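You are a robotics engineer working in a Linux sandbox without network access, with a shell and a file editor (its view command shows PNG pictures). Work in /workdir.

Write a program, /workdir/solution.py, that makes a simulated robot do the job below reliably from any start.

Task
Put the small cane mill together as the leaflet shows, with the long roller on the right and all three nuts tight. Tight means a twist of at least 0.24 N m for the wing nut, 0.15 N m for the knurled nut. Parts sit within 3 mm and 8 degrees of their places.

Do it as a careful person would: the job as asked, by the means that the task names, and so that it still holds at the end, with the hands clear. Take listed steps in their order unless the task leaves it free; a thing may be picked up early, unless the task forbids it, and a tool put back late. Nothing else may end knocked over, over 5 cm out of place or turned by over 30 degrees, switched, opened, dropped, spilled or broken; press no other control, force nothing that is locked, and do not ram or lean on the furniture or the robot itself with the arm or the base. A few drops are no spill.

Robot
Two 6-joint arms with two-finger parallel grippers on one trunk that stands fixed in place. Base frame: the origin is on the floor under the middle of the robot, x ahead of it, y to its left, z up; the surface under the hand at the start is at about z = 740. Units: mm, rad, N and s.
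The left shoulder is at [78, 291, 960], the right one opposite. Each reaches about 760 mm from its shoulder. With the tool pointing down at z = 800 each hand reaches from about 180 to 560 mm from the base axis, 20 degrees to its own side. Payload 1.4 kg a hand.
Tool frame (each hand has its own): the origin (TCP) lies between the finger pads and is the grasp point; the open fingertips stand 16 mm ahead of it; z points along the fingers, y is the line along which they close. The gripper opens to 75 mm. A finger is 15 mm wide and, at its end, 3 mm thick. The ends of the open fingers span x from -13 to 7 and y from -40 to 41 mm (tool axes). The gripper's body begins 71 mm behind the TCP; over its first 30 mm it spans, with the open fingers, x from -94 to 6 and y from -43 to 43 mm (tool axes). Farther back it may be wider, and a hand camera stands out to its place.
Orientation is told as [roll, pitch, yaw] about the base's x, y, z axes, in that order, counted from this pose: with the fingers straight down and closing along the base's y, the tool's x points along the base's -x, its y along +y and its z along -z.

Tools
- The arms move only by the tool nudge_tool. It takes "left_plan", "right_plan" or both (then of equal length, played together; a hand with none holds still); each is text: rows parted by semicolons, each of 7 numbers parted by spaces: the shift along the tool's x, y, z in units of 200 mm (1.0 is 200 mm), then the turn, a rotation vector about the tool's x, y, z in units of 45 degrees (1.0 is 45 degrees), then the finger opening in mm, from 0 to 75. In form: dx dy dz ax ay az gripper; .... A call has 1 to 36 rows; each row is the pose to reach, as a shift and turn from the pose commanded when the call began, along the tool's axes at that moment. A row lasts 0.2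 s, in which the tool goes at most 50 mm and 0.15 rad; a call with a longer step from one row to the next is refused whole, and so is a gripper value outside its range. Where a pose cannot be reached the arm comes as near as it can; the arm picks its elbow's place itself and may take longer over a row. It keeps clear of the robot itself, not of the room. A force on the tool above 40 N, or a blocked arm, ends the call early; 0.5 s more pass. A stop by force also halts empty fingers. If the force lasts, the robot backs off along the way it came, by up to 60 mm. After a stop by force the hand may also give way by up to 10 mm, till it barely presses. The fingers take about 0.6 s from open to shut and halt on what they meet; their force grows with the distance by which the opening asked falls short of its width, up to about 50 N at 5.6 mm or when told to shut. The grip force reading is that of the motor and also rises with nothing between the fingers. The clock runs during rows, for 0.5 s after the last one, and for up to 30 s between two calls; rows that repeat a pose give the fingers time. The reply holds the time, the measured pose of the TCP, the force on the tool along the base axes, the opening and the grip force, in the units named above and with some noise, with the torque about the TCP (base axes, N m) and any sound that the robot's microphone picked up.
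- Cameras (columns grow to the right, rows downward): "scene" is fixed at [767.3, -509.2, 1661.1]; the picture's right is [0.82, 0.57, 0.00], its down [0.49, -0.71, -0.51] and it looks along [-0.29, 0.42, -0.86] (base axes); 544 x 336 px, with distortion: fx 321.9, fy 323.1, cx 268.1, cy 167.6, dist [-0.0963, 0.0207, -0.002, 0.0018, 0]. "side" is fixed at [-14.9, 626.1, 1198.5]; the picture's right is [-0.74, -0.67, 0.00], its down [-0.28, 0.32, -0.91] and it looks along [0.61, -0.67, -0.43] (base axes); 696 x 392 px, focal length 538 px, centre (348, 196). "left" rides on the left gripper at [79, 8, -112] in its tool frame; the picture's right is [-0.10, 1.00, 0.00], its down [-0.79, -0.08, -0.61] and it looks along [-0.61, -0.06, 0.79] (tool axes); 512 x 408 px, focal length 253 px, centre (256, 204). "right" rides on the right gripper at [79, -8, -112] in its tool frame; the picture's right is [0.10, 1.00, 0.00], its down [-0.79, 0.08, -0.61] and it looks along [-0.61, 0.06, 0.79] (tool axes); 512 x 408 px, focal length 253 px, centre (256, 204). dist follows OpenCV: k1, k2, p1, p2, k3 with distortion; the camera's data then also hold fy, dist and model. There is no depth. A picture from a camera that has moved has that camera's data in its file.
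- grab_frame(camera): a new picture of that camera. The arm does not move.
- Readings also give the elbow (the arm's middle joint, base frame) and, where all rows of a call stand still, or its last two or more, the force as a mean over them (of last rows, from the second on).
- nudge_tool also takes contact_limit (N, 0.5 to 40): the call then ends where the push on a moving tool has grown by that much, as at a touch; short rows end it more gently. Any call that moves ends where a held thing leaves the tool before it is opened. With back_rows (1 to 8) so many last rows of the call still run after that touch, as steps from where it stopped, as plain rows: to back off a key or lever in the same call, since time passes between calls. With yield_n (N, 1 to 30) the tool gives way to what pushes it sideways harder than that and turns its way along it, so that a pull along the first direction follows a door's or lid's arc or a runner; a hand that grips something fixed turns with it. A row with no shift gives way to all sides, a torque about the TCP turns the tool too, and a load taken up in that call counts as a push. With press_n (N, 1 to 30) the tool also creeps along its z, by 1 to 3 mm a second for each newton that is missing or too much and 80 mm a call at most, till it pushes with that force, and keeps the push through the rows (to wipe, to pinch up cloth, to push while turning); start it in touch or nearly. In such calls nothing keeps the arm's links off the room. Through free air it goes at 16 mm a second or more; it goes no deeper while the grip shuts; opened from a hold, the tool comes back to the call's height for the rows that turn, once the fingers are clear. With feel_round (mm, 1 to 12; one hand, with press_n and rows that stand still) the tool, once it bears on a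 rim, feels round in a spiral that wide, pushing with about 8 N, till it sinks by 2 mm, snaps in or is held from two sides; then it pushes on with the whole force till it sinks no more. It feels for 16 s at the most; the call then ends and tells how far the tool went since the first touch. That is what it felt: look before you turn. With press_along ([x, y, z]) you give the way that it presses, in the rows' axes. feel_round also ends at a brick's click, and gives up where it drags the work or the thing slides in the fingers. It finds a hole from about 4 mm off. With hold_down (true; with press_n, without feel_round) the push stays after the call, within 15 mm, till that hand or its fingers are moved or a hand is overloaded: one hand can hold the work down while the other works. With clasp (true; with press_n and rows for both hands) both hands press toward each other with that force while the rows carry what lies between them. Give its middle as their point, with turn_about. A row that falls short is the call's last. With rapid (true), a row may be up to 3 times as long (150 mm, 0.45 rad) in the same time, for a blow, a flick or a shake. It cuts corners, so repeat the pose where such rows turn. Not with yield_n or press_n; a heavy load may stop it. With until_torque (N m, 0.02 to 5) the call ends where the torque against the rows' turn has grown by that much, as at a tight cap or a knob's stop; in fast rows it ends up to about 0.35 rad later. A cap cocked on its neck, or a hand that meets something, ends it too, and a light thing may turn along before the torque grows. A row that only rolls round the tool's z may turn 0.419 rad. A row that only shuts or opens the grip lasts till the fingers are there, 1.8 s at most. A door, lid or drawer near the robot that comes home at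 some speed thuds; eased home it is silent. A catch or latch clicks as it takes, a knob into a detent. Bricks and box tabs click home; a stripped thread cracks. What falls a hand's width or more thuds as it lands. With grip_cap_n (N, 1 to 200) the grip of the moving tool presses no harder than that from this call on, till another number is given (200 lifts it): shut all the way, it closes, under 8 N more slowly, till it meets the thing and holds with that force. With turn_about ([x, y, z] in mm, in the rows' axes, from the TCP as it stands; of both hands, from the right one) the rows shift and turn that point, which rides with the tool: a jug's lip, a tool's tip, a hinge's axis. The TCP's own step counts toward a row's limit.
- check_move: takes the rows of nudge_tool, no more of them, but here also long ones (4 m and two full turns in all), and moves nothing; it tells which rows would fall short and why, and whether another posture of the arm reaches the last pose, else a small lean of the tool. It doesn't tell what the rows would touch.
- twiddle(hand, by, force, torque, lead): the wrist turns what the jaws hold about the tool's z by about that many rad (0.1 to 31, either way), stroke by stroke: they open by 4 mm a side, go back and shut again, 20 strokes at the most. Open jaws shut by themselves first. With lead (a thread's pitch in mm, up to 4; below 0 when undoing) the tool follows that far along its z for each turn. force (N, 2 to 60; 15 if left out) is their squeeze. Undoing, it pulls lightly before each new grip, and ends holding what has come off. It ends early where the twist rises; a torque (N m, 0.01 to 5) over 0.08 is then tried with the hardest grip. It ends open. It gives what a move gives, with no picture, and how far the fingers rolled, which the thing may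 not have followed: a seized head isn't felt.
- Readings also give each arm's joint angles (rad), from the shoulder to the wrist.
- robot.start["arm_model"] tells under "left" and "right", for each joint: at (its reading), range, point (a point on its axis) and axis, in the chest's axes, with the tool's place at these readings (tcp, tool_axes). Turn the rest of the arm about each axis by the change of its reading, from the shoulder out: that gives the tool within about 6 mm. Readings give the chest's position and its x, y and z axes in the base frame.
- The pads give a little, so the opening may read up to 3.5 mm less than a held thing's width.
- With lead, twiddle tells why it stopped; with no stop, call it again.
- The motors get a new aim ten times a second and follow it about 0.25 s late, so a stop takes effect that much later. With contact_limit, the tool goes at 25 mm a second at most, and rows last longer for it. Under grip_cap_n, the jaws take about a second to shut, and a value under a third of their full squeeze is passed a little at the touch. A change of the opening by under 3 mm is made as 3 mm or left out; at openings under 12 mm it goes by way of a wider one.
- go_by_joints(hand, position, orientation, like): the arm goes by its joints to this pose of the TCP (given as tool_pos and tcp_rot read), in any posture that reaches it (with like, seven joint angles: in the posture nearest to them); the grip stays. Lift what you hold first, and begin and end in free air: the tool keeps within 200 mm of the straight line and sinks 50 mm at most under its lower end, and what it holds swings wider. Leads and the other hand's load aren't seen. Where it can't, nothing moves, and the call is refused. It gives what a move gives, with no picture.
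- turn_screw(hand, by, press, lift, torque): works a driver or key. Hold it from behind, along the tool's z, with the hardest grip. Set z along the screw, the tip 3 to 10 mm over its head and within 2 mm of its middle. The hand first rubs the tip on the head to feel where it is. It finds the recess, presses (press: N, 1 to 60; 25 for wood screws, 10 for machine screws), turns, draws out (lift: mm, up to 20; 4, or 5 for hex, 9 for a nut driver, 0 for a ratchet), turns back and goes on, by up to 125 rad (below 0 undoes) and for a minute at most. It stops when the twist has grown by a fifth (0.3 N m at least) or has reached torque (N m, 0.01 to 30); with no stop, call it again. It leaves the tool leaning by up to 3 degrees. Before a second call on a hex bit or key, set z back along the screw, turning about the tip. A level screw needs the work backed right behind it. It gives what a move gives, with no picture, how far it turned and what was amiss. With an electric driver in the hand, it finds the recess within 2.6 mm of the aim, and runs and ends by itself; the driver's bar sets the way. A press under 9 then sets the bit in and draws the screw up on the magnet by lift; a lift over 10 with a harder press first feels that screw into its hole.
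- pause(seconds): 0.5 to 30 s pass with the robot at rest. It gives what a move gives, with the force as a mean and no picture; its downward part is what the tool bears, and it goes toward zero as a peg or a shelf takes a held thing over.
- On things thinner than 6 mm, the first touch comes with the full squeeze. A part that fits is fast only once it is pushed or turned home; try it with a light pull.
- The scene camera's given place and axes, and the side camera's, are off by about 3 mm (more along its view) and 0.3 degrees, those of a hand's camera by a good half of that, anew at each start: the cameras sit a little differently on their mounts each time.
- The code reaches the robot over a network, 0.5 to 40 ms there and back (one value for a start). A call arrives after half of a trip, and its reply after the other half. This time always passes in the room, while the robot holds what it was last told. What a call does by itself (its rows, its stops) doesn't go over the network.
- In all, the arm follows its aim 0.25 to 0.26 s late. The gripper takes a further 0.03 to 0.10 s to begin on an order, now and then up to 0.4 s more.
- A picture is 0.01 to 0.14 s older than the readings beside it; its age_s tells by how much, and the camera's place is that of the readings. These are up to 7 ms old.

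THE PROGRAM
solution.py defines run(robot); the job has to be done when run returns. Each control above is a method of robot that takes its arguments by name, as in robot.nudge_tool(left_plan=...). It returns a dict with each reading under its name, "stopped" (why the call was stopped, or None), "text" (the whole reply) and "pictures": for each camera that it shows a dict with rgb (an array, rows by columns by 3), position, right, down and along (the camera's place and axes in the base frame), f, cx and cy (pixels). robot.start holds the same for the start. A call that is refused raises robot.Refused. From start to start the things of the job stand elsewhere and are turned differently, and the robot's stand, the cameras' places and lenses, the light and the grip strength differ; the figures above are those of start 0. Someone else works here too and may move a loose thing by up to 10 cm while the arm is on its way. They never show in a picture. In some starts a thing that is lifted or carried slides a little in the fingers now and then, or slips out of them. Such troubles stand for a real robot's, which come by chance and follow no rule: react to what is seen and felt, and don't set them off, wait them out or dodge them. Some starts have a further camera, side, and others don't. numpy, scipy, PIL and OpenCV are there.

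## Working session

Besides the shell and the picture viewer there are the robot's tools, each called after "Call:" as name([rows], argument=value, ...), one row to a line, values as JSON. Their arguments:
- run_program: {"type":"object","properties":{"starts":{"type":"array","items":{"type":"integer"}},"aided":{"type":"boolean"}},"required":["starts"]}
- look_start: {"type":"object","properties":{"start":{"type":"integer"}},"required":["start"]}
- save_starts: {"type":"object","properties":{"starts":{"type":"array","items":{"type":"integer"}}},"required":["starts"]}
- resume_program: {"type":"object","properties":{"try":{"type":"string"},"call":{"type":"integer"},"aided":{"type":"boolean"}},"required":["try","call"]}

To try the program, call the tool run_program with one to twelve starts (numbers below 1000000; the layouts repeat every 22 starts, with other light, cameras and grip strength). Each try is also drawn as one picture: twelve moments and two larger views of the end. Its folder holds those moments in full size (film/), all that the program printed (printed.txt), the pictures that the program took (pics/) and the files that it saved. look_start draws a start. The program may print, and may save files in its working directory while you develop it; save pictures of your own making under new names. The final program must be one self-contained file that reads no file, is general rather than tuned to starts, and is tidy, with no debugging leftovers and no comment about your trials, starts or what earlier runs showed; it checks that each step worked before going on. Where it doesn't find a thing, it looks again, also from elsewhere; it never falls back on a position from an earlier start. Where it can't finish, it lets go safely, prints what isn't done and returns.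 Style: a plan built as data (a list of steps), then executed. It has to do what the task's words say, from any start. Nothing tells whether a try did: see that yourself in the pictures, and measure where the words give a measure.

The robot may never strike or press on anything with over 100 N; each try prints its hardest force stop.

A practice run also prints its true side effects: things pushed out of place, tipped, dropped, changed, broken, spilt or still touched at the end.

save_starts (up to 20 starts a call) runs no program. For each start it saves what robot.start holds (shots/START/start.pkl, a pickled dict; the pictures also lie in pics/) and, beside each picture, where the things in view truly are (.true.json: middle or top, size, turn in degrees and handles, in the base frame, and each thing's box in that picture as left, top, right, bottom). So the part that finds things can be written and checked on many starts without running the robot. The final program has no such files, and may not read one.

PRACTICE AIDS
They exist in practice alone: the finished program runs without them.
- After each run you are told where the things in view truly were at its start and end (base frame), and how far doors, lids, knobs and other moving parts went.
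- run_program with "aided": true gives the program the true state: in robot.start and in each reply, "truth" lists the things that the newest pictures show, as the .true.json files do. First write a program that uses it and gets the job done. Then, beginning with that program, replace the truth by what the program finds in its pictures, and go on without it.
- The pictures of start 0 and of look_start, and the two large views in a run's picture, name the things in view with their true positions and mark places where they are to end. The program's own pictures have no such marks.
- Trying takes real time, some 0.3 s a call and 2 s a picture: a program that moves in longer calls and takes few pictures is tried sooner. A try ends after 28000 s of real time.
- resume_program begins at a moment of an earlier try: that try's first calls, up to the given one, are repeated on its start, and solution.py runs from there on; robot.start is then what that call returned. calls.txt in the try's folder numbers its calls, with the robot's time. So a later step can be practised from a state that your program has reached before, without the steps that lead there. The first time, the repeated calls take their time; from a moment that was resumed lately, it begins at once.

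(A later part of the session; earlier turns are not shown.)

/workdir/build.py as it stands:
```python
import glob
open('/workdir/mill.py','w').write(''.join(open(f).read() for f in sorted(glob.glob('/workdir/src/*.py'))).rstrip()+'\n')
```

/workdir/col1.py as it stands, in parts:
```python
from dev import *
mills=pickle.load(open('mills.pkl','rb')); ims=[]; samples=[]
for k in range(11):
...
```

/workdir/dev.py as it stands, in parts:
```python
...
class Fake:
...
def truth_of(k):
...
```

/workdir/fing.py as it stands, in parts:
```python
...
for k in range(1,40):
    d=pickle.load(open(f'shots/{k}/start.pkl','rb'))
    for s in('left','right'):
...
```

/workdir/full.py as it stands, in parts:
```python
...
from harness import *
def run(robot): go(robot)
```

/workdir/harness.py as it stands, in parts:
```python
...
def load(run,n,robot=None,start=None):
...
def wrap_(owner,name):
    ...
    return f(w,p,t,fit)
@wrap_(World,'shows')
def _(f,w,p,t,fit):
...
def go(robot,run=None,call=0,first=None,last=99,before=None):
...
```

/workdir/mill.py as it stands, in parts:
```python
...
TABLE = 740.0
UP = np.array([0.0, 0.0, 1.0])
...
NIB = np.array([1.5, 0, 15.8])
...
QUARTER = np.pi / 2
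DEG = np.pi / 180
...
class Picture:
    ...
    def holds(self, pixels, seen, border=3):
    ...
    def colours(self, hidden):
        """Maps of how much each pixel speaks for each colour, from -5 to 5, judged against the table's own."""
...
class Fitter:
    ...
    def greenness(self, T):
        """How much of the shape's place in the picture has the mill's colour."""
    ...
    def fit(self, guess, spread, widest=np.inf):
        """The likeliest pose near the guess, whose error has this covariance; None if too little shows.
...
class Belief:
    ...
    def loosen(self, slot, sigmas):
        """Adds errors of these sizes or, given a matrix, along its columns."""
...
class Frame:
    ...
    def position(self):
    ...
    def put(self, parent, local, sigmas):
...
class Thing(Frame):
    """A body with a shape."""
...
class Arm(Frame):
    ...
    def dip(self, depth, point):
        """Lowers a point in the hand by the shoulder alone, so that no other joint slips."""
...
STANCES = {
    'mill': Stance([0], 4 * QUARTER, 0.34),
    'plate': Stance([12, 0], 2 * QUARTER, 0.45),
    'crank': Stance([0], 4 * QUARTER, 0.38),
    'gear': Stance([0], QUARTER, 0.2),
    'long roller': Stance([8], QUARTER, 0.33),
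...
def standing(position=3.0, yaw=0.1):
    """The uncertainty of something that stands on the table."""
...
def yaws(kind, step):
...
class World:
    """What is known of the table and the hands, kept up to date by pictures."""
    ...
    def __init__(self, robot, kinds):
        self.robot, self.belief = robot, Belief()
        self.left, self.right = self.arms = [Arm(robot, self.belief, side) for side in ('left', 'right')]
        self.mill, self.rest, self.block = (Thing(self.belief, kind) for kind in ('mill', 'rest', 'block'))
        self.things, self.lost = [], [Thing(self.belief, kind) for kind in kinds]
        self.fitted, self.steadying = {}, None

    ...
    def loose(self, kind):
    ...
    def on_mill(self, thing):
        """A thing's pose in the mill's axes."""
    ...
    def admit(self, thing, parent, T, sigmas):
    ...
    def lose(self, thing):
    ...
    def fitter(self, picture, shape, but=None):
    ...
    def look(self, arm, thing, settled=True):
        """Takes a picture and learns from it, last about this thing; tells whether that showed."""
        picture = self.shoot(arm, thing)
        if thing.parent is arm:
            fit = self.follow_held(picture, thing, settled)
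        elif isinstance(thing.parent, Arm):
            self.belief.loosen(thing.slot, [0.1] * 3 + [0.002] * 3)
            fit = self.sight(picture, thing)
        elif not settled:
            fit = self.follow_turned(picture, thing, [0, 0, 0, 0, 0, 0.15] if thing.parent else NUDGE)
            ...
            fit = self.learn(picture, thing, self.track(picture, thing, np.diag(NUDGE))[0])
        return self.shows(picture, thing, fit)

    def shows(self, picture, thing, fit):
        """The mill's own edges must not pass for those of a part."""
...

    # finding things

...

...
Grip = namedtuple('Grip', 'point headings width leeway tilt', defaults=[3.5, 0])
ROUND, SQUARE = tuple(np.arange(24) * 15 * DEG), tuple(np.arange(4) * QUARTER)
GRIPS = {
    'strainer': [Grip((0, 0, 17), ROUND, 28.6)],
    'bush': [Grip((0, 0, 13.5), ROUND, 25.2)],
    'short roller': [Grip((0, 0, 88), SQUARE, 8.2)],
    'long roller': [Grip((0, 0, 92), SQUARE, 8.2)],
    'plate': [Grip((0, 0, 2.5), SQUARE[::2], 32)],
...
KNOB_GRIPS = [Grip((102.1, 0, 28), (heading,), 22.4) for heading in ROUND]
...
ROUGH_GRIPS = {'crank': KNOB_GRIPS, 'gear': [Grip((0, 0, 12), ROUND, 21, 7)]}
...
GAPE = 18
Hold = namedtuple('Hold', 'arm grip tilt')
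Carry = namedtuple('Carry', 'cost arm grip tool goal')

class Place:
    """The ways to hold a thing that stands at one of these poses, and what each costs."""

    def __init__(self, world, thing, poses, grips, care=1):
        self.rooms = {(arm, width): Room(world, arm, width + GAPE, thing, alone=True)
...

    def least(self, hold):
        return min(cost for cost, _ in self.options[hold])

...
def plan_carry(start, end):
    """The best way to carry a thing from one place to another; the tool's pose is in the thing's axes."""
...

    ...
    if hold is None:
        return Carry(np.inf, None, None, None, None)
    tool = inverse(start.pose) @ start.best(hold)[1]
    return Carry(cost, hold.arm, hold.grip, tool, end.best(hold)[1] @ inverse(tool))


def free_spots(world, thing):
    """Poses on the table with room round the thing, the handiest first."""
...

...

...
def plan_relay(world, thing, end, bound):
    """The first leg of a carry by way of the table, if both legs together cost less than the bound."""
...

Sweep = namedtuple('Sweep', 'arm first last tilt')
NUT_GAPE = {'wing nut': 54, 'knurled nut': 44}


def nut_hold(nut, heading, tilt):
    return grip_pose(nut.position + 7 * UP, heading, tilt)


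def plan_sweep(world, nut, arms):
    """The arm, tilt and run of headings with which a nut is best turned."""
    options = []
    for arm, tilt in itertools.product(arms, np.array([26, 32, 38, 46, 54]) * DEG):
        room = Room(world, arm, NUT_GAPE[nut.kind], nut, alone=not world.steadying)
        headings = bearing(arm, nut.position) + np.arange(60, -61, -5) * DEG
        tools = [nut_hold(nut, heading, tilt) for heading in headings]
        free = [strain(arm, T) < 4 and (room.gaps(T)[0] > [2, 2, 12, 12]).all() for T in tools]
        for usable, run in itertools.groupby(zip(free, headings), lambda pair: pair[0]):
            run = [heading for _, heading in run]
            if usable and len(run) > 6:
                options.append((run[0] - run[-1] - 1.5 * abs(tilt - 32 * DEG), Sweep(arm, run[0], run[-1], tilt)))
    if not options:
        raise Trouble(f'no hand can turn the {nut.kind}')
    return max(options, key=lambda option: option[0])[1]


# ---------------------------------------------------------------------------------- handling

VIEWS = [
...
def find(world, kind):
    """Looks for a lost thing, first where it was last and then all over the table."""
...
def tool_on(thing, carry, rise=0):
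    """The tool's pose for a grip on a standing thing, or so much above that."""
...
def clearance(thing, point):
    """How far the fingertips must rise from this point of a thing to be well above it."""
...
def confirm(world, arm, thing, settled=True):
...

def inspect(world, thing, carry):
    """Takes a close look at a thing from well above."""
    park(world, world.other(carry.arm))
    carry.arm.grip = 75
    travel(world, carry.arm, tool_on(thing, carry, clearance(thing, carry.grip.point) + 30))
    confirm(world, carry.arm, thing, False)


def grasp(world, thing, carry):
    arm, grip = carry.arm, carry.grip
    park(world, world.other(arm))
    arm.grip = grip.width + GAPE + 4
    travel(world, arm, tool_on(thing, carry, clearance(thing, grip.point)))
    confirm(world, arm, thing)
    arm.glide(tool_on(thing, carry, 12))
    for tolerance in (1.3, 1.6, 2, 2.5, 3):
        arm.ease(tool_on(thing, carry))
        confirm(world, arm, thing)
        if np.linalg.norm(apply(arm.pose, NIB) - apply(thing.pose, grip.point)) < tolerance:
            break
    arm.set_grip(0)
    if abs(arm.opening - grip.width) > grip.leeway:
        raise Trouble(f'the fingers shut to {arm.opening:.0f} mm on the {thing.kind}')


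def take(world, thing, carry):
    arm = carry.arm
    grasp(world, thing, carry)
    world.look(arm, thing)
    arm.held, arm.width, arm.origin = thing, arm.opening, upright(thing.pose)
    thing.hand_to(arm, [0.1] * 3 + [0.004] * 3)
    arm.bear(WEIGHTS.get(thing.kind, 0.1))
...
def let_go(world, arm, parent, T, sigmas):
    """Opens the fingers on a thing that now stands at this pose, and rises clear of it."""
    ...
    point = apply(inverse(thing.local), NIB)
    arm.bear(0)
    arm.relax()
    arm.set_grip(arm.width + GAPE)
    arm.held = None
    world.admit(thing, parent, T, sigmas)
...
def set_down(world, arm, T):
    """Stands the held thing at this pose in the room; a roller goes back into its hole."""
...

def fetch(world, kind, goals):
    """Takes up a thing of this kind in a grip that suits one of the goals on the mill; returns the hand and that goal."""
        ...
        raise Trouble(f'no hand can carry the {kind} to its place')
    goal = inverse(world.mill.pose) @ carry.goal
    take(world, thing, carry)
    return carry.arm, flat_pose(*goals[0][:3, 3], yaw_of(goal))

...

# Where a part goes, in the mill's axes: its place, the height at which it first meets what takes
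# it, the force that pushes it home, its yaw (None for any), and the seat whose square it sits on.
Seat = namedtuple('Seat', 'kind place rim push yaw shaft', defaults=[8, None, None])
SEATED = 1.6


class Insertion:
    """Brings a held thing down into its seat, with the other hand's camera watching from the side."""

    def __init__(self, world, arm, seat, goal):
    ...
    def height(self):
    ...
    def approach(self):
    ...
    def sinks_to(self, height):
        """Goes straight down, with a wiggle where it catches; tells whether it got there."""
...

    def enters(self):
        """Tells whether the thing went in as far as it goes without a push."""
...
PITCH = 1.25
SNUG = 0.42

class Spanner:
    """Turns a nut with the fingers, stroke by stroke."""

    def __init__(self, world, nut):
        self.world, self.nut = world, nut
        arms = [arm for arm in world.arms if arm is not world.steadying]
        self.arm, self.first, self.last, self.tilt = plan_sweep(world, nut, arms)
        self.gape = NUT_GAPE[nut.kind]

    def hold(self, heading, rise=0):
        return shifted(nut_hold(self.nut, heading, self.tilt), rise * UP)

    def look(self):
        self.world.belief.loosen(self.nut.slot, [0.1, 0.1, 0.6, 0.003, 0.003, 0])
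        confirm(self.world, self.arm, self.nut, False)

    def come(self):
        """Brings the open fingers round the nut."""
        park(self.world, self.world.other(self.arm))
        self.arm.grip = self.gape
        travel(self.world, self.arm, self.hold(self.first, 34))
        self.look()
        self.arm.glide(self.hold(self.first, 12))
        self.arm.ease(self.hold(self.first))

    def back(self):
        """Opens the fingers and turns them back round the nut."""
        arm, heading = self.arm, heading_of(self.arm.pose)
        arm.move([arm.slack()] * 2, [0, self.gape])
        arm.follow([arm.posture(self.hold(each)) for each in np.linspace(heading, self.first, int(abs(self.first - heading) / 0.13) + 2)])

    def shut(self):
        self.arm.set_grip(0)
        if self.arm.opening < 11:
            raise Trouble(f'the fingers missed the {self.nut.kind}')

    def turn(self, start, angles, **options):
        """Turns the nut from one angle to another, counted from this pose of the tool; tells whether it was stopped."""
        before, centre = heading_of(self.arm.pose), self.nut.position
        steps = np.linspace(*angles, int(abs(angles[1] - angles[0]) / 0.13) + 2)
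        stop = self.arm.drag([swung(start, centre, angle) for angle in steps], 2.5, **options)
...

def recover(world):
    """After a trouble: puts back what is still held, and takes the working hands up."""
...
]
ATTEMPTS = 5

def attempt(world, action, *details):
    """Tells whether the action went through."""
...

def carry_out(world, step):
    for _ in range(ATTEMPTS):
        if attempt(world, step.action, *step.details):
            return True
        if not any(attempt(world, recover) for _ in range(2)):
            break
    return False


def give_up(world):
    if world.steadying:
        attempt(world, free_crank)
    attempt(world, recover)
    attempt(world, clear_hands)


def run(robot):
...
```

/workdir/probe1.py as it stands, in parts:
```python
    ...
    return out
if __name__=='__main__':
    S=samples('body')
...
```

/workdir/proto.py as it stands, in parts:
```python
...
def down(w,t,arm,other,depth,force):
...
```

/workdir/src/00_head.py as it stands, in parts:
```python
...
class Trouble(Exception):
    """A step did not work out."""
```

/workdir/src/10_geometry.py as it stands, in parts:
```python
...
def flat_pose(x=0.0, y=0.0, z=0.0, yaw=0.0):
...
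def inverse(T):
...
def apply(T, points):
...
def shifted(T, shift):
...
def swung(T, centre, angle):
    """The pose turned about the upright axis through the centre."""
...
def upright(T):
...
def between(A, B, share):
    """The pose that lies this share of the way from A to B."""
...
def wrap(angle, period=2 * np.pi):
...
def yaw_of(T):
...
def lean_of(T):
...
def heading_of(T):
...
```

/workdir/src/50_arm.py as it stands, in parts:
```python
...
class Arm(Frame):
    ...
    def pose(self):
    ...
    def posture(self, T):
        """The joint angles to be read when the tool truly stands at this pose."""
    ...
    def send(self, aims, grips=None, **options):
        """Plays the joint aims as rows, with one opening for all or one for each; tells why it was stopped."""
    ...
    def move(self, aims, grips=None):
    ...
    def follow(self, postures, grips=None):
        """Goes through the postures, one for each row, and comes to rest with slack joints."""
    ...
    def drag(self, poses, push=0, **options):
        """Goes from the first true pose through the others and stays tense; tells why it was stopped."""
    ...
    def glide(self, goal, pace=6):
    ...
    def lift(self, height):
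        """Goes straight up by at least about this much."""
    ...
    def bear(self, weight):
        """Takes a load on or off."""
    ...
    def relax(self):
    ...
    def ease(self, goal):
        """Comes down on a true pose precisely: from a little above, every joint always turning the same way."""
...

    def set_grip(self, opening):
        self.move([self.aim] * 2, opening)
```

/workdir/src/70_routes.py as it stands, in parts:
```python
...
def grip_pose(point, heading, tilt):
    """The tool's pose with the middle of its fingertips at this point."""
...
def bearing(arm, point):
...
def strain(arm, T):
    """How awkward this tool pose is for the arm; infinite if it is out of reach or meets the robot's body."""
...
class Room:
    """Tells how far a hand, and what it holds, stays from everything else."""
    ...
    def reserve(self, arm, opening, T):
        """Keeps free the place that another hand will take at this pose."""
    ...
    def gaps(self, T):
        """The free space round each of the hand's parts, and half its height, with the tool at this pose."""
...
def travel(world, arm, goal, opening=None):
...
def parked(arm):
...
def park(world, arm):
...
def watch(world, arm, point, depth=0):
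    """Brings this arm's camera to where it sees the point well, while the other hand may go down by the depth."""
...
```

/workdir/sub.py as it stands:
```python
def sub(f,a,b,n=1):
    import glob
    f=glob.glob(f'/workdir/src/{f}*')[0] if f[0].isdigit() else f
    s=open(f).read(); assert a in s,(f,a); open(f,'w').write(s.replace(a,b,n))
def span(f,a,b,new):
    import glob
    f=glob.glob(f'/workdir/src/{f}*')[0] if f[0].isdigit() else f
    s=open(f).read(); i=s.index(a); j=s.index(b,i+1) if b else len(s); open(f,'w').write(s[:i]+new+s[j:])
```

```bash
cd /workdir && python3 - <<'EOF'
from sub import *
sub('75',"Grip((0, 0, 13.5), ROUND, 25.2)","Grip((0, 0, 16.3), ROUND, 25.2)")
sub('75',"Carry = namedtuple('Carry', 'cost arm grip tool goal')","Carry = namedtuple('Carry', 'cost arm grip tilt tool goal', defaults=[None] * 5)")
span('75','    def __init__(self, world, thing, poses','    def least(','''    def __init__(self, world, thing, poses, grips, care=1, rise=40):
        self.rooms = {(arm, width): Room(world, arm, width + GAPE, thing, alone=True)
                      for arm in world.arms for width in {grip.width for grip in grips}}
        self.options, self.chosen, self.pose = {}, {}, poses[0]
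        for arm, grip, S in itertools.product(world.arms, grips, poses):
            point = apply(S, grip.point)
            headings = [yaw_of(S) + turn for turn in grip.headings if np.cos(yaw_of(S) + turn - bearing(arm, point)) > -0.2]
            for heading, tilt in itertools.product(headings, np.arange(grip.tilt, 71 * DEG, 5 * DEG)):
                T = grip_pose(point, heading, tilt)
                failures = sum(tried.arm is arm and abs(tried.tilt - tilt) < 8 * DEG for tried in world.tried)
                cost = care * max(strain(arm, T), strain(arm, shifted(T, rise * UP))) + 0.5 * failures ** 2
                if cost < np.inf:
                    self.options.setdefault(Hold(arm, grip, tilt), []).append((cost, T))

''')
sub('75',"""        return Carry(np.inf, None, None, None, None)
""","""        return Carry(np.inf)
""")
sub('75',"Carry(cost, hold.arm, hold.grip, tool,","Carry(cost, *hold, tool,")
sub('75',"def free_spots(",'''def plan_hold(place):
    """The best way to hold a thing where it is."""
    carry = plan_carry(place, place)
    if not carry.arm:
        raise Trouble('no hand can get at it')
    return carry


def free_spots(''')
span('75',"Sweep = namedtuple",None,'''Sweep = namedtuple('Sweep', 'arm first last tilt')
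NUT_GAPE = {'wing nut': 54, 'knurled nut': 44}


def nut_hold(world, seat, heading, tilt):
    """The fingertips stay just over where the nut ends up, which is low enough all the way down."""
    return grip_pose(apply(world.mill.pose, (*seat.place[:2], seat.tight + 5.5)), heading, tilt)


def plan_sweep(world, seat, arms):
    """The arm, tilt and run of headings with which a nut is best turned."""
    options, nut = [], world.fitted[seat]
    for arm, tilt in itertools.product(arms, np.array([26, 32, 38, 46, 54]) * DEG):
        room = Room(world, arm, NUT_GAPE[nut.kind], nut, alone=not world.steadying)
        headings = bearing(arm, nut.position) + np.arange(60, -61, -5) * DEG
        tools = [nut_hold(world, seat, heading, tilt) for heading in headings]
        free = [strain(arm, T) < 2.2 and (room.gaps(T)[0] > [0, 0, 12, 12]).all() for T in tools]
        for usable, run in itertools.groupby(zip(free, headings), lambda pair: pair[0]):
            run = [heading for _, heading in run]
            if usable and len(run) > 6:
                options.append((run[0] - run[-1] - 1.5 * abs(tilt - 32 * DEG), Sweep(arm, run[0], run[-1], tilt)))
    if not options:
        raise Trouble(f'no hand can turn the {nut.kind}')
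    return max(options, key=lambda option: option[0])[1]


''')
sub('60',"self.fitted, self.steadying = {}, None","self.fitted, self.tried, self.steadying = {}, [], None")
span('60','        return self.shows(picture, thing, fit)','    # finding things','''        return self.share_shown(picture, thing, fit)

    def share_shown(self, picture, thing, fit):
        """The mill's own edges must not pass for those of a part."""
        if not fit or fit.share < self.LIKELY:
            return 0
        return fit.share * (thing.shape.colours[0] == 'green' or self.fitter(picture, thing.shape, thing).greenness(fit.pose) < 0.5)

''')
sub('60','last about this thing; tells whether that showed."""','last about this thing; returns the share of its edges that showed."""')
sub('harness.py',"@wrap_(World,'shows')","@wrap_(World,'share_shown')")

span('80','def inspect(','def take(','''def inspect(world, thing, carry):
    """Takes a close look at a thing from well above."""
    park(world, world.other(carry.arm))
    travel(world, carry.arm, tool_on(thing, carry, clearance(thing, carry.grip.point) + 30), 75)
    confirm(world, carry.arm, thing, False)


def reach(world, thing, carry, opening):
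    """Brings the open fingers exactly to the grip's point."""
    arm, point = carry.arm, carry.grip.point
    park(world, world.other(arm))
    travel(world, arm, tool_on(thing, carry, clearance(thing, point)), opening)
    confirm(world, arm, thing)
    arm.glide(tool_on(thing, carry, 16))
    for tolerance in (1.3, 1.6, 2, 2.5, 3, 3.5):
        arm.ease(tool_on(thing, carry))
        confirm(world, arm, thing)
        if np.linalg.norm(apply(arm.pose, NIB) - apply(thing.pose, point)) < tolerance:
            return
    raise Trouble(f'the fingers do not get to the {thing.kind}')


def grasp(world, thing, carry):
    arm, grip = carry.arm, carry.grip
    reach(world, thing, carry, grip.width + GAPE + 4)
    arm.set_grip(0)
    if abs(arm.opening - grip.width) > grip.leeway:
        raise Trouble(f'the fingers shut to {arm.opening:.0f} mm on the {thing.kind}')


''')
sub('80',"""    arm = carry.arm
    grasp(world, thing, carry)
""","""    arm = carry.arm
    world.tried.append(carry)
    grasp(world, thing, carry)
""")
span('80',"    arm.bear(0)\n    arm.relax()\n    arm.set_grip(arm.width + GAPE)","    arm.held = None",'''    arm.bear(0)
    arm.release(arm.width + GAPE)
''')
sub('50',"    def set_grip(self, opening):\n        self.move([self.aim] * 2, opening)\n",'''    def set_grip(self, opening):
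        self.move([self.aim] * 2, opening)

    def release(self, opening):
        """Goes slack, so that nothing is flicked away, and opens the fingers."""
        slack = self.slack()
        if self.send([(self.aim + slack) / 2, *[slack] * 4], [self.grip] * 3 + [opening] * 2):
            self.set_grip(opening)
''')
span('80','def fetch(',None,'''def fetch(world, kind, goals, rise):
    """Takes up a thing in a grip that suits one of the goals on the mill and the way down to it; returns the hand and that goal."""
    def places(thing):
        return (Place(world, thing, [upright(thing.pose)], GRIPS[kind]),
                Place(world, thing, [world.mill.pose @ goal for goal in goals], GRIPS[kind], 2, rise))

    def first_sight(thing):
        carry = plan_carry(*places(thing))
        if not carry.arm:
            start = Place(world, thing, [upright(thing.pose)], GRIPS[kind] + ROUGH_GRIPS.get(kind, []))
            carry = plan_carry(start, start)._replace(cost=1e3)
        return carry, thing

    find(world, kind)
    carry, thing = min(map(first_sight, world.loose(kind)), key=lambda option: option[0].cost if option[0].arm else np.inf)
    if not carry.arm:
        raise Trouble(f'no hand reaches the {kind}')
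    inspect(world, thing, carry)
    for relays_left in (2, 1, 0):
        start, end = places(thing)
        carry = plan_carry(start, end)
        leg = relays_left and carry.cost > 8 and 'roller' not in kind and plan_relay(world, thing, end, carry.cost - 4)
        if not leg:
            break
        take(world, thing, leg)
        set_down(world, leg.arm, upright(leg.goal))
    if not carry.arm:
        raise Trouble(f'no hand can carry the {kind} to its place')
    goal = inverse(world.mill.pose) @ carry.goal
    take(world, thing, carry)
    return carry.arm, flat_pose(*goals[0][:3, 3], yaw_of(goal))


''')
sub('80',"    world.tried.append(carry)\n","")
sub('80',"    goal = inverse(world.mill.pose) @ carry.goal\n","    goal = inverse(world.mill.pose) @ carry.goal\n    world.tried.append(carry)\n")
sub('80',"    inspect(world, thing, carry)\n    for relays","    inspect(world, thing, carry)\n    for relays")

span('85',"# Where a part goes",'class Insertion','''# Where a part goes, in the mill's axes: its place, the height at which it first meets what takes
# it, the way to put it in, its yaw (None for any), the seat of the roller whose square it sits on,
# and for a nut the height at which it is tight.
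Seat = namedtuple('Seat', 'kind place rim way yaw shaft tight', defaults=[None] * 3)
SEATED = 1.6
PUSH = Grip((0, 0, 26), ROUND, 0)


''')
sub('85','''    """Brings a held thing down into its seat, with the other hand's camera watching from the side."""
''','''    """Brings a held thing to the entry of its seat, with the other hand's camera watching from the side."""
''')
span('85','    def enters(self)',None,'''    def enter(self, depth):
        self.arm.dip(max(2, self.height() - self.seat.rim + depth), self.thing.position)

    def off_centre(self):
        return np.linalg.norm((self.world.on_mill(self.thing) - self.goal)[:2, 3])

    # The three ways to put a thing in; each tells whether it may now be let go.

    def lower(self):
        """All the way down, for what fits loosely."""
        rim, bottom = self.seat.rim, self.goal[2, 3]
        self.enter(6)
        if not all(map(self.sinks_to, np.linspace(rim, bottom, int((rim - bottom) / 13) + 2)[1:])):
            return False
        for force in (5, 10):
            self.arm.press(force, self.thing.position)
            self.look(False)
            if self.height() < bottom + SEATED and self.off_centre() < 3 and lean_of(self.world.on_mill(self.thing)) < 6 * DEG:
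                return True
        return False

    def press(self):
        """With a firm push, for what fits tightly."""
        self.enter(6)
        self.look()
        if self.off_centre() > 1.5:
            return False
        for force in (30, 36):
            self.arm.press(force, self.thing.position)
            self.look(False)
            if self.height() < self.goal[2, 3] + 1:
                break
        return self.height() < self.seat.rim - 4

    def guide(self):
        """Just short of the bottom, for a roller: held on its bush, it would lever that askew."""
        self.enter(6)
        return self.sinks_to(self.goal[2, 3] + 5)

    def run(self):
        self.approach()
        for _ in range(4):
            self.aim()
            if self.seat.way(self):
                return
            self.arm.relax()
            self.arm.lift(self.seat.rim + 12 - self.height())
            self.look(False)
        raise Trouble(f'the {self.thing.kind} does not go in')


def goals_for(world, seat):
    """The poses on the mill at which a part would sit right."""
    if seat.yaw is None:
        return [flat_pose(*seat.place, yaw) for yaw in yaws(seat.kind, 15 * DEG)]
    turn = wrap(yaw_of(world.on_mill(world.fitted[seat.shaft])) - seat.yaw, QUARTER) if seat.shaft else 0
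    return [flat_pose(*seat.place, seat.yaw + turn)]


def examine(world, arm, seat, thing):
    """Finds out how a part that this hand has just left sits in its seat."""
    T = flat_pose(*seat.place, yaw_of(world.on_mill(thing)))
    cameras = [arm] + [world.other(arm)] * (not parked(world.other(arm)))
    for lean in (0.035, 0.12):
        world.admit(thing, world.mill, T, [0.6, 0.6, 40 * lean, lean, max(lean, 0.1 * (seat.kind == 'crank')), 0.04])
        if world.look(arm, thing) > STANCES[seat.kind].share:
            world.fitted[seat] = thing
            return [world.look(each, thing) for each in cameras[1:]]
        arm.lift(15)
    world.fitted.pop(seat, None)
    world.lose(thing)
    raise Trouble(f'the {seat.kind} does not show in its seat')


def fit_part(world, seat):
    arm, goal = fetch(world, seat.kind, goals_for(world, seat), seat.rim + 28 - seat.place[2])
    thing = arm.held
    Insertion(world, arm, seat, goal).run()
    for other in world.fitted.values():
        world.belief.loosen(other.slot, [0.2, 0.2, 0.1, 0.004, 0.004, 0.03 * (other.kind != 'plate')])
    let_go(world, arm, world.mill, goal, [0.5] * 3 + [0.02] * 3)
    examine(world, arm, seat, thing)


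def push_home(world, seat):
    """Pushes a bush down with both fingertips if it stands proud or askew."""
    bush = world.fitted[seat]
    for force in (30, 36):
        T = world.on_mill(bush)
        if T[2, 3] + bush.shape.girth * lean_of(T) < seat.place[2] + 0.8:
            return
        carry = plan_hold(Place(world, bush, [upright(bush.pose)], [PUSH]))
        reach(world, bush, carry, GAPE)
        carry.arm.dip(6, apply(carry.arm.pose, NIB))
        carry.arm.press(force, apply(carry.arm.pose, NIB))
        carry.arm.lift(22)
        examine(world, carry.arm, seat, bush)
    if world.on_mill(bush)[2, 3] > seat.place[2] + 2.5:
        raise Trouble('the bush does not go home')


def straighten(world, seat):
    """Takes a leaning roller by its top and sets it upright, and its bush with it."""
    roller = world.fitted[seat]
    for limit in (1.8, 2.2, 2.6):
        if lean_of(world.on_mill(roller)) < limit * DEG:
            return
        carry = plan_hold(Place(world, roller, [upright(roller.pose)], GRIPS[seat.kind]))
        arm = carry.arm
        grasp(world, roller, carry)
        goal = world.mill.pose @ flat_pose(*seat.place, yaw_of(world.on_mill(roller))) @ inverse(roller.pose) @ arm.pose
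        aim = goal
        for _ in range(3):
            arm.drag([between(arm.pose, aim, share) for share in np.linspace(0, 1, 5)], 12)
            miss = (goal[:3, 3] - arm.position) * [1, 1, 0]
            if np.linalg.norm(miss) < 1:
                break
            aim = shifted(aim, 0.7 * miss)
        arm.release(carry.grip.width + GAPE)
        arm.lift(clearance(roller, carry.grip.point) + 4)
        watch(world, world.other(arm), apply(roller.pose, roller.shape.centre))
        examine(world, arm, seat, roller)


''')

span('90','class Spanner',None,'''class Spanner:
    """Turns a nut with the fingers, stroke by stroke."""

    def __init__(self, world, seat):
        self.world, self.seat, self.nut, self.gape = world, seat, world.fitted[seat], NUT_GAPE[seat.kind]
        arms = [arm for arm in world.arms if arm is not world.steadying]
        self.arm, self.first, self.last, self.tilt = plan_sweep(world, seat, arms)

    def hold(self, heading, rise=0):
        return shifted(nut_hold(self.world, self.seat, heading, self.tilt), rise * UP)

    def look(self):
        self.world.belief.loosen(self.nut.slot, [0.1, 0.1, 0.6, 0.003, 0.003, 0])
        confirm(self.world, self.arm, self.nut, False)

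    def come(self):
        """Brings the open fingers over the nut."""
        park(self.world, self.world.other(self.arm))
        travel(self.world, self.arm, self.hold(self.first, 42), self.gape)
        self.look()
        self.arm.glide(self.hold(self.first, 18))

    def back(self):
        """Opens the fingers and turns them back round the nut."""
        arm, heading = self.arm, heading_of(self.arm.pose)
        headings = np.linspace(heading, self.first, int(abs(self.first - heading) / 0.13) + 2)
        arm.release(self.gape)
        arm.follow([arm.posture(self.hold(each, 8)) for each in headings])

    def gripping(self):
        return self.arm.opening > 10

    def take(self, look):
        """Shuts the fingers on the nut, at the beginning of a stroke."""
        for _ in range(5):
            self.arm.ease(self.hold(self.first))
            if look:
                self.look()
            if np.linalg.norm(self.arm.position - self.hold(self.first)[:3, 3]) < 4:
                self.arm.send([self.arm.aim] * 2, 0)
                if self.gripping():
                    return
                self.arm.set_grip(self.gape)
                look = True
        raise Trouble(f'the fingers miss the {self.nut.kind}')

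    def turn(self, start, angles, **options):
        """Turns the nut from one angle to another, counted from this pose of the tool; tells whether it was stopped."""
        before, centre = heading_of(self.arm.pose), apply(self.world.mill.pose, self.seat.place)
        steps = np.linspace(*angles, int(abs(angles[1] - angles[0]) / 0.13) + 2)
        stop = self.arm.drag([swung(start, centre, angle) for angle in steps], 2.5, **options)
        turned = wrap(heading_of(self.arm.pose) - before)
        self.nut.local = self.nut.local @ flat_pose(z=PITCH * turned / (2 * np.pi), yaw=turned)
        return bool(stop)

    def runs_free(self):
        """One quick stroke; tells whether the nut still turned easily."""
        start = self.arm.pose
        return not self.turn(start, (0, self.last - heading_of(start)), until_torque=0.3) and self.arm.moment[2] < SNUG

    def draws_up(self, torque):
        """Turns on in small steps to the end of the stroke; tells whether the torque was reached."""
        start = self.arm.pose
        angles = np.arange(0, self.last - heading_of(start), -7 * DEG)
        for step in itertools.takewhile(lambda _: self.gripping(), zip(angles, angles[1:])):
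            self.turn(start, step)
            if self.arm.moment[2] > torque:
                return True
        return False

    def leave(self):
        self.arm.relax()
        self.arm.set_grip(self.gape)
        self.look()
        self.arm.lift(36)


def tighten(world, seat, torque):
    """Runs a nut down its thread and draws it up until the wrist reads this torque."""
    spanner, snug = Spanner(world, seat), False
    spanner.come()
    for stroke in range(int(70 / (spanner.first - spanner.last))):
        spanner.take(stroke % 5 == 0)
        if snug or not spanner.runs_free():
            if spanner.draws_up(torque):
                break
            snug = not snug or spanner.arm.moment[2] > SNUG
        spanner.back()
    else:
        raise Trouble(f'the {seat.kind} does not get tight')
    spanner.leave()
    if world.on_mill(spanner.nut)[2, 3] > seat.tight + SEATED:
        raise Trouble(f'the {seat.kind} is stuck above its seat')


def hold_crank(world, seat, nut_seat):
    """One hand takes the crank by its knob and holds it level, out of the way of the hand that turns the nut."""
    crank, sweep = world.fitted[seat], plan_sweep(world, nut_seat, world.arms)
    place = Place(world, crank, [upright(crank.pose)], KNOB_GRIPS)
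    place.options = {hold: options for hold, options in place.options.items() if hold.arm is not sweep.arm}
    for room, share in itertools.product(place.rooms.values(), (0.2, 0.5, 0.8)):
        heading = sweep.first + share * (sweep.last - sweep.first)
        room.reserve(sweep.arm, NUT_GAPE[nut_seat.kind], nut_hold(world, nut_seat, heading, sweep.tilt))
    carry = plan_hold(place)
    world.belief.loosen(crank.slot, [0.5, 0.5, 0.5, 0.02, 0.03, 0.1])
    grasp(world, crank, carry)
    world.steadying = carry.arm
    world.admit(crank, world.mill, flat_pose(*seat.place[:2], seat.place[2] + 1, yaw_of(world.on_mill(crank))),
                [1, 1, 1, 0.03, 0.03, 0.03])
    carry.arm.glide(tool_on(crank, carry), 3)


def free_crank(world):
    arm, world.steadying = world.steadying, None
    if arm:
        arm.relax()
        arm.set_grip(KNOB_GRIPS[0].width + GAPE)
        arm.lift(48)
        park(world, arm)


def turn_crank(world, seat, nut_seat, yaw):
    """Turns the crank to this yaw by its nut, clockwise only, so that the nut stays tight."""
    crank, spanner = world.fitted[seat], Spanner(world, nut_seat)
    spanner.come()
    for _ in range(4):
        world.belief.loosen(crank.slot, [0.5, 0.5, 0.5, 0.02, 0.02, 0.1])
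        confirm(world, spanner.arm, crank)
        angle = wrap(yaw - yaw_of(world.on_mill(crank)))
        if angle > -4 * DEG:
            break
        spanner.take(True)
        before = heading_of(spanner.arm.pose)
        spanner.turn(spanner.arm.pose, (0, max(angle, spanner.last - before)))
        crank.local = crank.local @ flat_pose(yaw=wrap(heading_of(spanner.arm.pose) - before))
        spanner.back()
    spanner.leave()


''')
span('95','def recover(',"ATTEMPTS = 5",'''def withdraw(world, arm):
    """Takes an empty hand away, or puts back what it holds."""
    if arm.held and arm.opening < arm.width / 2:
        world.lose(arm.held)
        arm.held = None
        arm.bear(0)
    if arm.held:
        arm.relax()
        if arm.held.position[2] < TABLE + 180:
            arm.lift(45)
        set_down(world, arm, arm.origin)
    elif arm is not world.steadying and not parked(arm):
        arm.release(max(arm.grip, arm.opening + GAPE * (arm.grip == 0)))
    park(world, arm)


def recover(world):
    """After a trouble, frees both hands, the wider open one first; tells whether that worked."""
    arms = sorted(world.arms, key=lambda arm: -arm.grip)
    return any(all([attempt(world, withdraw, arm) for arm in arms]) for _ in range(3))


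STRAINER = Seat('strainer', (-60, 0, 39.6), 48.2, Insertion.lower)
LEFT_BUSH = Seat('bush', (0, 24, 40.6), 51.3, Insertion.press)
RIGHT_BUSH = Seat('bush', (0, -24, 40.6), 51.3, Insertion.press)
SHORT_ROLLER = Seat('short roller', (0, 24, 47), 61, Insertion.guide, -30 * DEG)
LONG_ROLLER = Seat('long roller', (0, -24, 47), 61, Insertion.guide, 45 * DEG)
PLATE = Seat('plate', (0, 0, 118.2), 174, Insertion.lower, QUARTER)
LEFT_WING_NUT = Seat('wing nut', (0, 85.1, 136), 142.7, Insertion.lower, tight=128.7)
RIGHT_WING_NUT = Seat('wing nut', (0, -85.1, 136), 142.7, Insertion.lower, tight=128.7)
LEFT_GEAR = Seat('gear', (0, 24, 129.8), 149, Insertion.lower, SHORT_ROLLER.yaw, SHORT_ROLLER)
RIGHT_GEAR = Seat('gear', (0, -24, 129.8), 174, Insertion.lower, LONG_ROLLER.yaw, LONG_ROLLER)
CRANK = Seat('crank', (0, -24, 148.4), 174, Insertion.lower, LONG_ROLLER.yaw, LONG_ROLLER)
KNURLED_NUT = Seat('knurled nut', (0, -24, 168.6), 174, Insertion.lower, tight=162.8)

# The torques are wrist readings, which include about 0.17 N m of the joints' own friction.
Step = namedtuple('Step', 'name action details', defaults=[()])
PLAN = [
    Step('find the mill and its parts', take_stock),
    Step('put the strainer into the spout', fit_part, [STRAINER]),
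    Step('press in the left bush', fit_part, [LEFT_BUSH]),
    Step('see that the left bush is home', push_home, [LEFT_BUSH]),
    Step('press in the right bush', fit_part, [RIGHT_BUSH]),
    Step('see that the right bush is home', push_home, [RIGHT_BUSH]),
    Step('stand the short roller on the left', fit_part, [SHORT_ROLLER]),
    Step('see that the short roller is upright', straighten, [SHORT_ROLLER]),
    Step('stand the long roller on the right', fit_part, [LONG_ROLLER]),
    Step('see that the long roller is upright', straighten, [LONG_ROLLER]),
    Step('lay the bridge plate on', fit_part, [PLATE]),
    Step('put the left wing nut on', fit_part, [LEFT_WING_NUT]),
    Step('tighten the left wing nut', tighten, [LEFT_WING_NUT, 0.8]),
    Step('put the right wing nut on', fit_part, [RIGHT_WING_NUT]),
    Step('tighten the right wing nut', tighten, [RIGHT_WING_NUT, 0.8]),
    Step('put the left gear on', fit_part, [LEFT_GEAR]),
    Step('put the right gear on', fit_part, [RIGHT_GEAR]),
    Step('put the crank on', fit_part, [CRANK]),
    Step('put the knurled nut on', fit_part, [KNURLED_NUT]),
    Step('hold the crank', hold_crank, [CRANK, KNURLED_NUT]),
    Step('tighten the knurled nut', tighten, [KNURLED_NUT, 0.58]),
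    Step('let go of the crank', free_crank),
    Step('turn the crank as the leaflet shows it', turn_crank, [CRANK, KNURLED_NUT, 15 * DEG]),
    Step('take the hands away', clear_hands),
]
''')
span('95','def carry_out(','def run(','''def carry_out(world, step):
    world.tried = []
    for _ in range(ATTEMPTS):
        if attempt(world, step.action, *step.details):
            return True
        if not recover(world):
            break
    return False


def give_up(world):
    attempt(world, free_crank)
    recover(world)


''')
EOF
python3 build.py && python3 -c "import mill"
```

```text
(no output)
```

```bash
cd /workdir && python3 build.py && python3 -c "import harness" && sed -n 1,200p src/85_fitting.py | head -90 && python3 -m pyflakes mill.py 2>/dev/null | head
```

```text
# ----------------------------------------------------------------------------------- fitting

# Where a part goes, in the mill's axes: its place, the height at which it first meets what takes
# it, the way to put it in, its yaw (None for any), the seat of the roller whose square it sits on,
# and for a nut the height at which it is tight.
Seat = namedtuple('Seat', 'kind place rim way yaw shaft tight', defaults=[None] * 3)
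SEATED = 1.6
PUSH = Grip((0, 0, 26), ROUND, 0)


class Insertion:
    """Brings a held thing to the entry of its seat, with the other hand's camera watching from the side."""

    def __init__(self, world, arm, seat, goal):
        self.world, self.arm, self.seat, self.goal = world, arm, seat, goal
        self.thing, self.watcher = arm.held, None

    def target(self, height):
        return self.world.mill.pose @ shifted(self.goal, (height - self.goal[2, 3]) * UP)

    def tool(self, height):
        return self.target(height) @ inverse(self.thing.local)

    def height(self):
        return self.world.on_mill(self.thing)[2, 3]

    def look(self, settled=True):
        check_held(self.world, self.arm, settled)
        if self.watcher:
            self.world.look(self.watcher, self.thing)

    def approach(self):
        world, arm, rim = self.world, self.arm, self.seat.rim
        travel(world, arm, self.tool(rim + 26))
        check_held(world, arm, False)
        arm.ease(self.tool(rim + 10))
        if watch(world, world.other(arm), self.target(rim)[:3, 3], rim + 10 - self.goal[2, 3]):
            self.watcher = world.other(arm)
        self.look()

    def miss(self):
        """By how much the thing would miss its entry if the shoulder alone lowered it."""
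        off = self.thing.position - self.target(self.seat.rim)[:3, 3]
        return np.linalg.norm(off - off[2] * self.arm.swoop(self.thing.position)[0])

    def aim(self):
        """Comes down again and again until the arm happens to rest right over the entry."""
        for tolerance in np.linspace(0.55, 1.3, 12):
            self.arm.ease(shifted(self.tool(self.seat.rim), 4 * self.arm.swoop(self.thing.position)[0]))
            if self.miss() < tolerance + 0.2:
                self.look()
                if self.miss() < tolerance:
                    return

    def wiggle(self):
        """Presses lightly and works the thing to and fro."""
        centre = self.target(self.height())[:3, 3]
        square = self.seat.shaft is not None
        poses = [shifted(swung(self.tool(self.height()), centre, square * 0.16 * np.sin(angle / 3)),
                         2.2 * np.sin(angle / 6) * rot_z(angle)[0]) for angle in np.linspace(0, 6 * np.pi, 31)]
        self.arm.drag(poses, 4)

    def sinks_to(self, height):
        """Goes straight down, with a wiggle where it catches; tells whether it got there."""
        start = self.height()
        self.arm.drag([self.tool(each) for each in np.linspace(start, height - 1.5, int(abs(start - height) / 3) + 3)])
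        if self.height() > height + 3:
            self.wiggle()
        return self.height() < height + 3

    def enter(self, depth):
        self.arm.dip(max(2, self.height() - self.seat.rim + depth), self.thing.position)

    def off_centre(self):
        return np.linalg.norm((self.world.on_mill(self.thing) - self.goal)[:2, 3])

    # The three ways to put a thing in; each tells whether it may now be let go.

    def lower(self):
        """All the way down, for what fits loosely."""
        rim, bottom = self.seat.rim, self.goal[2, 3]
        self.enter(6)
        if not all(map(self.sinks_to, np.linspace(rim, bottom, int((rim - bottom) / 13) + 2)[1:])):
            return False
        for force in (5, 10):
            self.arm.press(force, self.thing.position)
            self.look(False)
            if self.height() < bottom + SEATED and self.off_centre() < 3 and lean_of(self.world.on_mill(self.thing)) < 6 * DEG:
                return True
        return False
```

```bash
cd /workdir && cat > plan1.py <<'EOF'
from dev import *
M=pickle.load(open('mills.pkl','rb'))
def ht(T): return round(heading_of(T)/DEG),round(np.arccos(-T[2,2])/DEG)
FULL=os.environ.get('FULL')
def mk(k):
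    w=World(Fake(pickle.load(open(f'shots/{k}/start.pkl','rb'))),[])
    w.admit(w.mill,None,M[k%22],[0]*6)
    for n,T in truth_of(k): w.admit(getattr(w,n) if n in('rest','block') else Thing(w.belief,n),None,T,standing())
    return w,w.mill
if __name__=='__main__':
  for k in [int(a) for a in sys.argv[1:]] or range(22):
    w,m=mk(k); out=[]; t0=time.time()
    for st in PLAN:
        if st.action is tighten:
            seat=st.details[0]
            try: s=plan_sweep(w,seat,[a for a in w.arms if a is not w.steadying]); out.append('%s %d..%d/%d'%(s.arm.side[0],s.first/DEG,s.last/DEG,s.tilt/DEG))
            except Trouble: out.append('XX')
            w.fitted[seat].local[2,3]=seat.tight
        if st.action is hold_crank:
            def g(w,t,c): 
                T=tool_on(t,c); c.arm.q=c.arm.aim=c.arm.posture(T); out.append('hold %s %.0f %s'%(c.arm.side[0],c.cost,ht(T))); c.arm.glide=lambda *a:0
            mill.grasp=g
            try: hold_crank(w,*st.details)
            except Trouble: out.append('holdXX')
        if st.action is not fit_part: continue
        seat=st.details[0]; kind=seat.kind; goals=goals_for(w,seat)
        def pl(t): return Place(w,t,[upright(t.pose)],GRIPS[kind]),Place(w,t,[m.pose@g for g in goals],GRIPS[kind],2,seat.rim+28-seat.place[2])
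        c,t=min(((plan_carry(*pl(t)),t) for t in w.loose(kind)),key=lambda x:x[0].cost); s=''
        if c.cost>8 and 'roller' not in kind:
            t1=time.time(); leg=plan_relay(w,t,pl(t)[1],c.cost-4); s='(%.0f>%s %.0fs)'%(c.cost,leg and '%s%.0f'%(leg.arm.side[0],leg.cost),time.time()-t1)
            if leg: t.put(None,upright(leg.goal),[0]*6); c=plan_carry(*pl(t))
        if FULL or s or c.cost>3.5: out.append(kind[:2]+s+(':X' if not c.arm else ':%s%.0f %d,%d/%d'%(c.arm.side[0],c.cost,ht(t.pose@c.tool)[0],*ht(c.goal@c.tool))))
        t.put(m,goals[0],[0]*6); w.fitted[seat]=t
    print(k,'%.0fs'%(time.time()-t0),'|'.join(out),flush=True)
EOF
(python3 plan1.py $(seq 0 10) > v/p1.txt 2>&1 &  python3 plan1.py $(seq 11 21) > v/p2.txt 2>&1; wait); cat v/p1.txt v/p2.txt
```

```text
0 3s pl(inf>l0 0s):r13 60,92/45|l 30..-89/38|r 78..-41/32|cr(inf>r0 0s):r1 30,47/40|hold l 4 (-73, 65)|r 85..-34/38
1 4s pl(8>None 1s):r8 56,90/50|l 30..-89/38|r 79..-40/32|cr(inf>r0 0s):r1 0,45/40|hold l 4 (-60, 70)|r 85..-34/38
2 4s pl(14>None 1s):r14 83,90/45|l 30..-89/38|r 78..-41/32|ge(inf>r2 0s):r1 -30,45/35|cr(inf>r0 0s):r1 0,45/40|hold l 4 (-60, 70)|r 85..-34/38
3 4s pl(11>None 1s):r11 100,89/45|l 30..-89/38|r 79..-40/32|cr(inf>r0 0s):r1 0,44/40|hold l 4 (-61, 70)|r 85..-34/38
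4 3s lo:l4 -60,-45/60|pl:r8 65,90/50|l 30..-89/38|r 79..-40/32|ge:r7 8,45/45|cr(inf>r0 0s):r1 0,45/40|hold l 4 (-60, 70)|r 85..-34/38
5 6s pl(9>None 1s):r9 73,90/50|l 31..-88/38|r 79..-40/32|ge(inf>r4 2s):r1 -15,45/35|cr(inf>r0 0s):r2 0,45/40|hold l 4 (-60, 70)|r 85..-34/38
6 4s lo:l4 -4,-45/60|pl(14>l0 0s):r9 60,90/45|r 87..-32/38|r 68..-51/32|cr(inf>r0 0s):r1 0,45/35|hold l 9 (-75, 70)|r 75..-44/32
7 3s pl(19>l0 0s):r12 30,90/45|l 25..-84/38|r 78..-41/32|ge:r4 30,45/40|cr:r6 -92,45/35|hold l 4 (-60, 70)|r 84..-35/38
8 3s lo:l4 -56,-46/55|pl:r8 68,89/50|l 31..-88/38|r 79..-40/32|ge:r4 34,44/40|cr(inf>r0 0s):r1 0,44/40|hold l 4 (-61, 70)|r 85..-34/38
9 4s lo:l5 -68,-44/60|pl(inf>None 1s):X|l 31..-88/38|r 79..-40/32|cr(inf>r0 0s):r3 -60,46/40|hold l 4 (-59, 70)|r 85..-34/38
10 3s pl:r7 95,90/50|l 29..-90/38|r 78..-41/32|cr(inf>r0 0s):r1 0,45/40|hold l 5 (-60, 70)|r 85..-34/38
11 4s lo:l4 -64,-45/60|pl(inf>None 1s):X|l 32..-87/38|r 80..-39/32|ge(inf>r3 1s):r1 -30,45/40|cr(inf>r0 0s):r2 0,45/45|hold l 4 (-60, 70)|r 81..-28/38
12 16s pl(12>None 1s):r12 71,91/45|l 30..-89/38|r 78..-41/32|ge(9>None 12s):r9 61,46/45|cr(inf>r1 0s):r1 90,46/40|hold l 4 (-59, 70)|r 84..-35/38
13 3s pl:r8 88,90/50|l 30..-89/38|r 79..-40/32|hold l 4 (-60, 70)|r 85..-34/38
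14 3s pl(inf>l0 0s):r6 30,87/45|l 30..-89/38|r 78..-41/32|cr(inf>r0 0s):r1 0,42/40|hold l 5 (-63, 70)|r 85..-34/38
15 4s pl(inf>l0 1s):r13 60,91/45|l 25..-84/38|r 78..-41/32|cr(inf>r0 0s):r1 0,46/40|hold l 4 (-59, 70)|r 84..-35/38
16 4s pl(16>None 1s):r16 82,91/50|l 31..-88/38|r 79..-40/32|cr(inf>r0 0s):r2 -60,46/40|hold l 4 (-59, 70)|r 86..-33/38
17 4s pl(inf>l0 0s):r10 30,89/45|l 30..-89/38|r 79..-40/32|ge(inf>r2 0s):r1 -15,44/35|cr(inf>r0 0s):r1 0,44/40|hold l 5 (-61, 70)|r 85..-34/38
18 4s pl(9>None 1s):r9 108,90/50|l 30..-89/38|r 78..-41/32|cr(inf>r0 0s):r1 0,45/40|hold l 5 (-60, 70)|r 84..-35/38
19 5s bu:l4 -90,-35/45|lo:l6 1,-65/45|pl(inf>l0 0s):r2 90,70/40|l 34..-85/32|r 86..-33/32|ge(inf>r3 0s):r1 60,25/30|cr(inf>r0 0s):r1 0,25/40|hold l 10 (-80, 70)|r 90..-29/38
20 14s lo:l4 20,-44/50|pl(11>None 1s):l11 -75,-89/50|l 30..-89/32|r 80..-39/32|ge(9>None 10s):r9 34,46/40|cr(inf>r0 0s):r1 0,46/40|hold l 4 (-74, 65)|r 86..-33/38
21 4s pl(inf>l0 1s):r12 60,91/45|l 30..-89/38|r 78..-41/32|cr(inf>r0 0s):r1 0,46/40|hold l 4 (-59, 70)|r 85..-34/38
```

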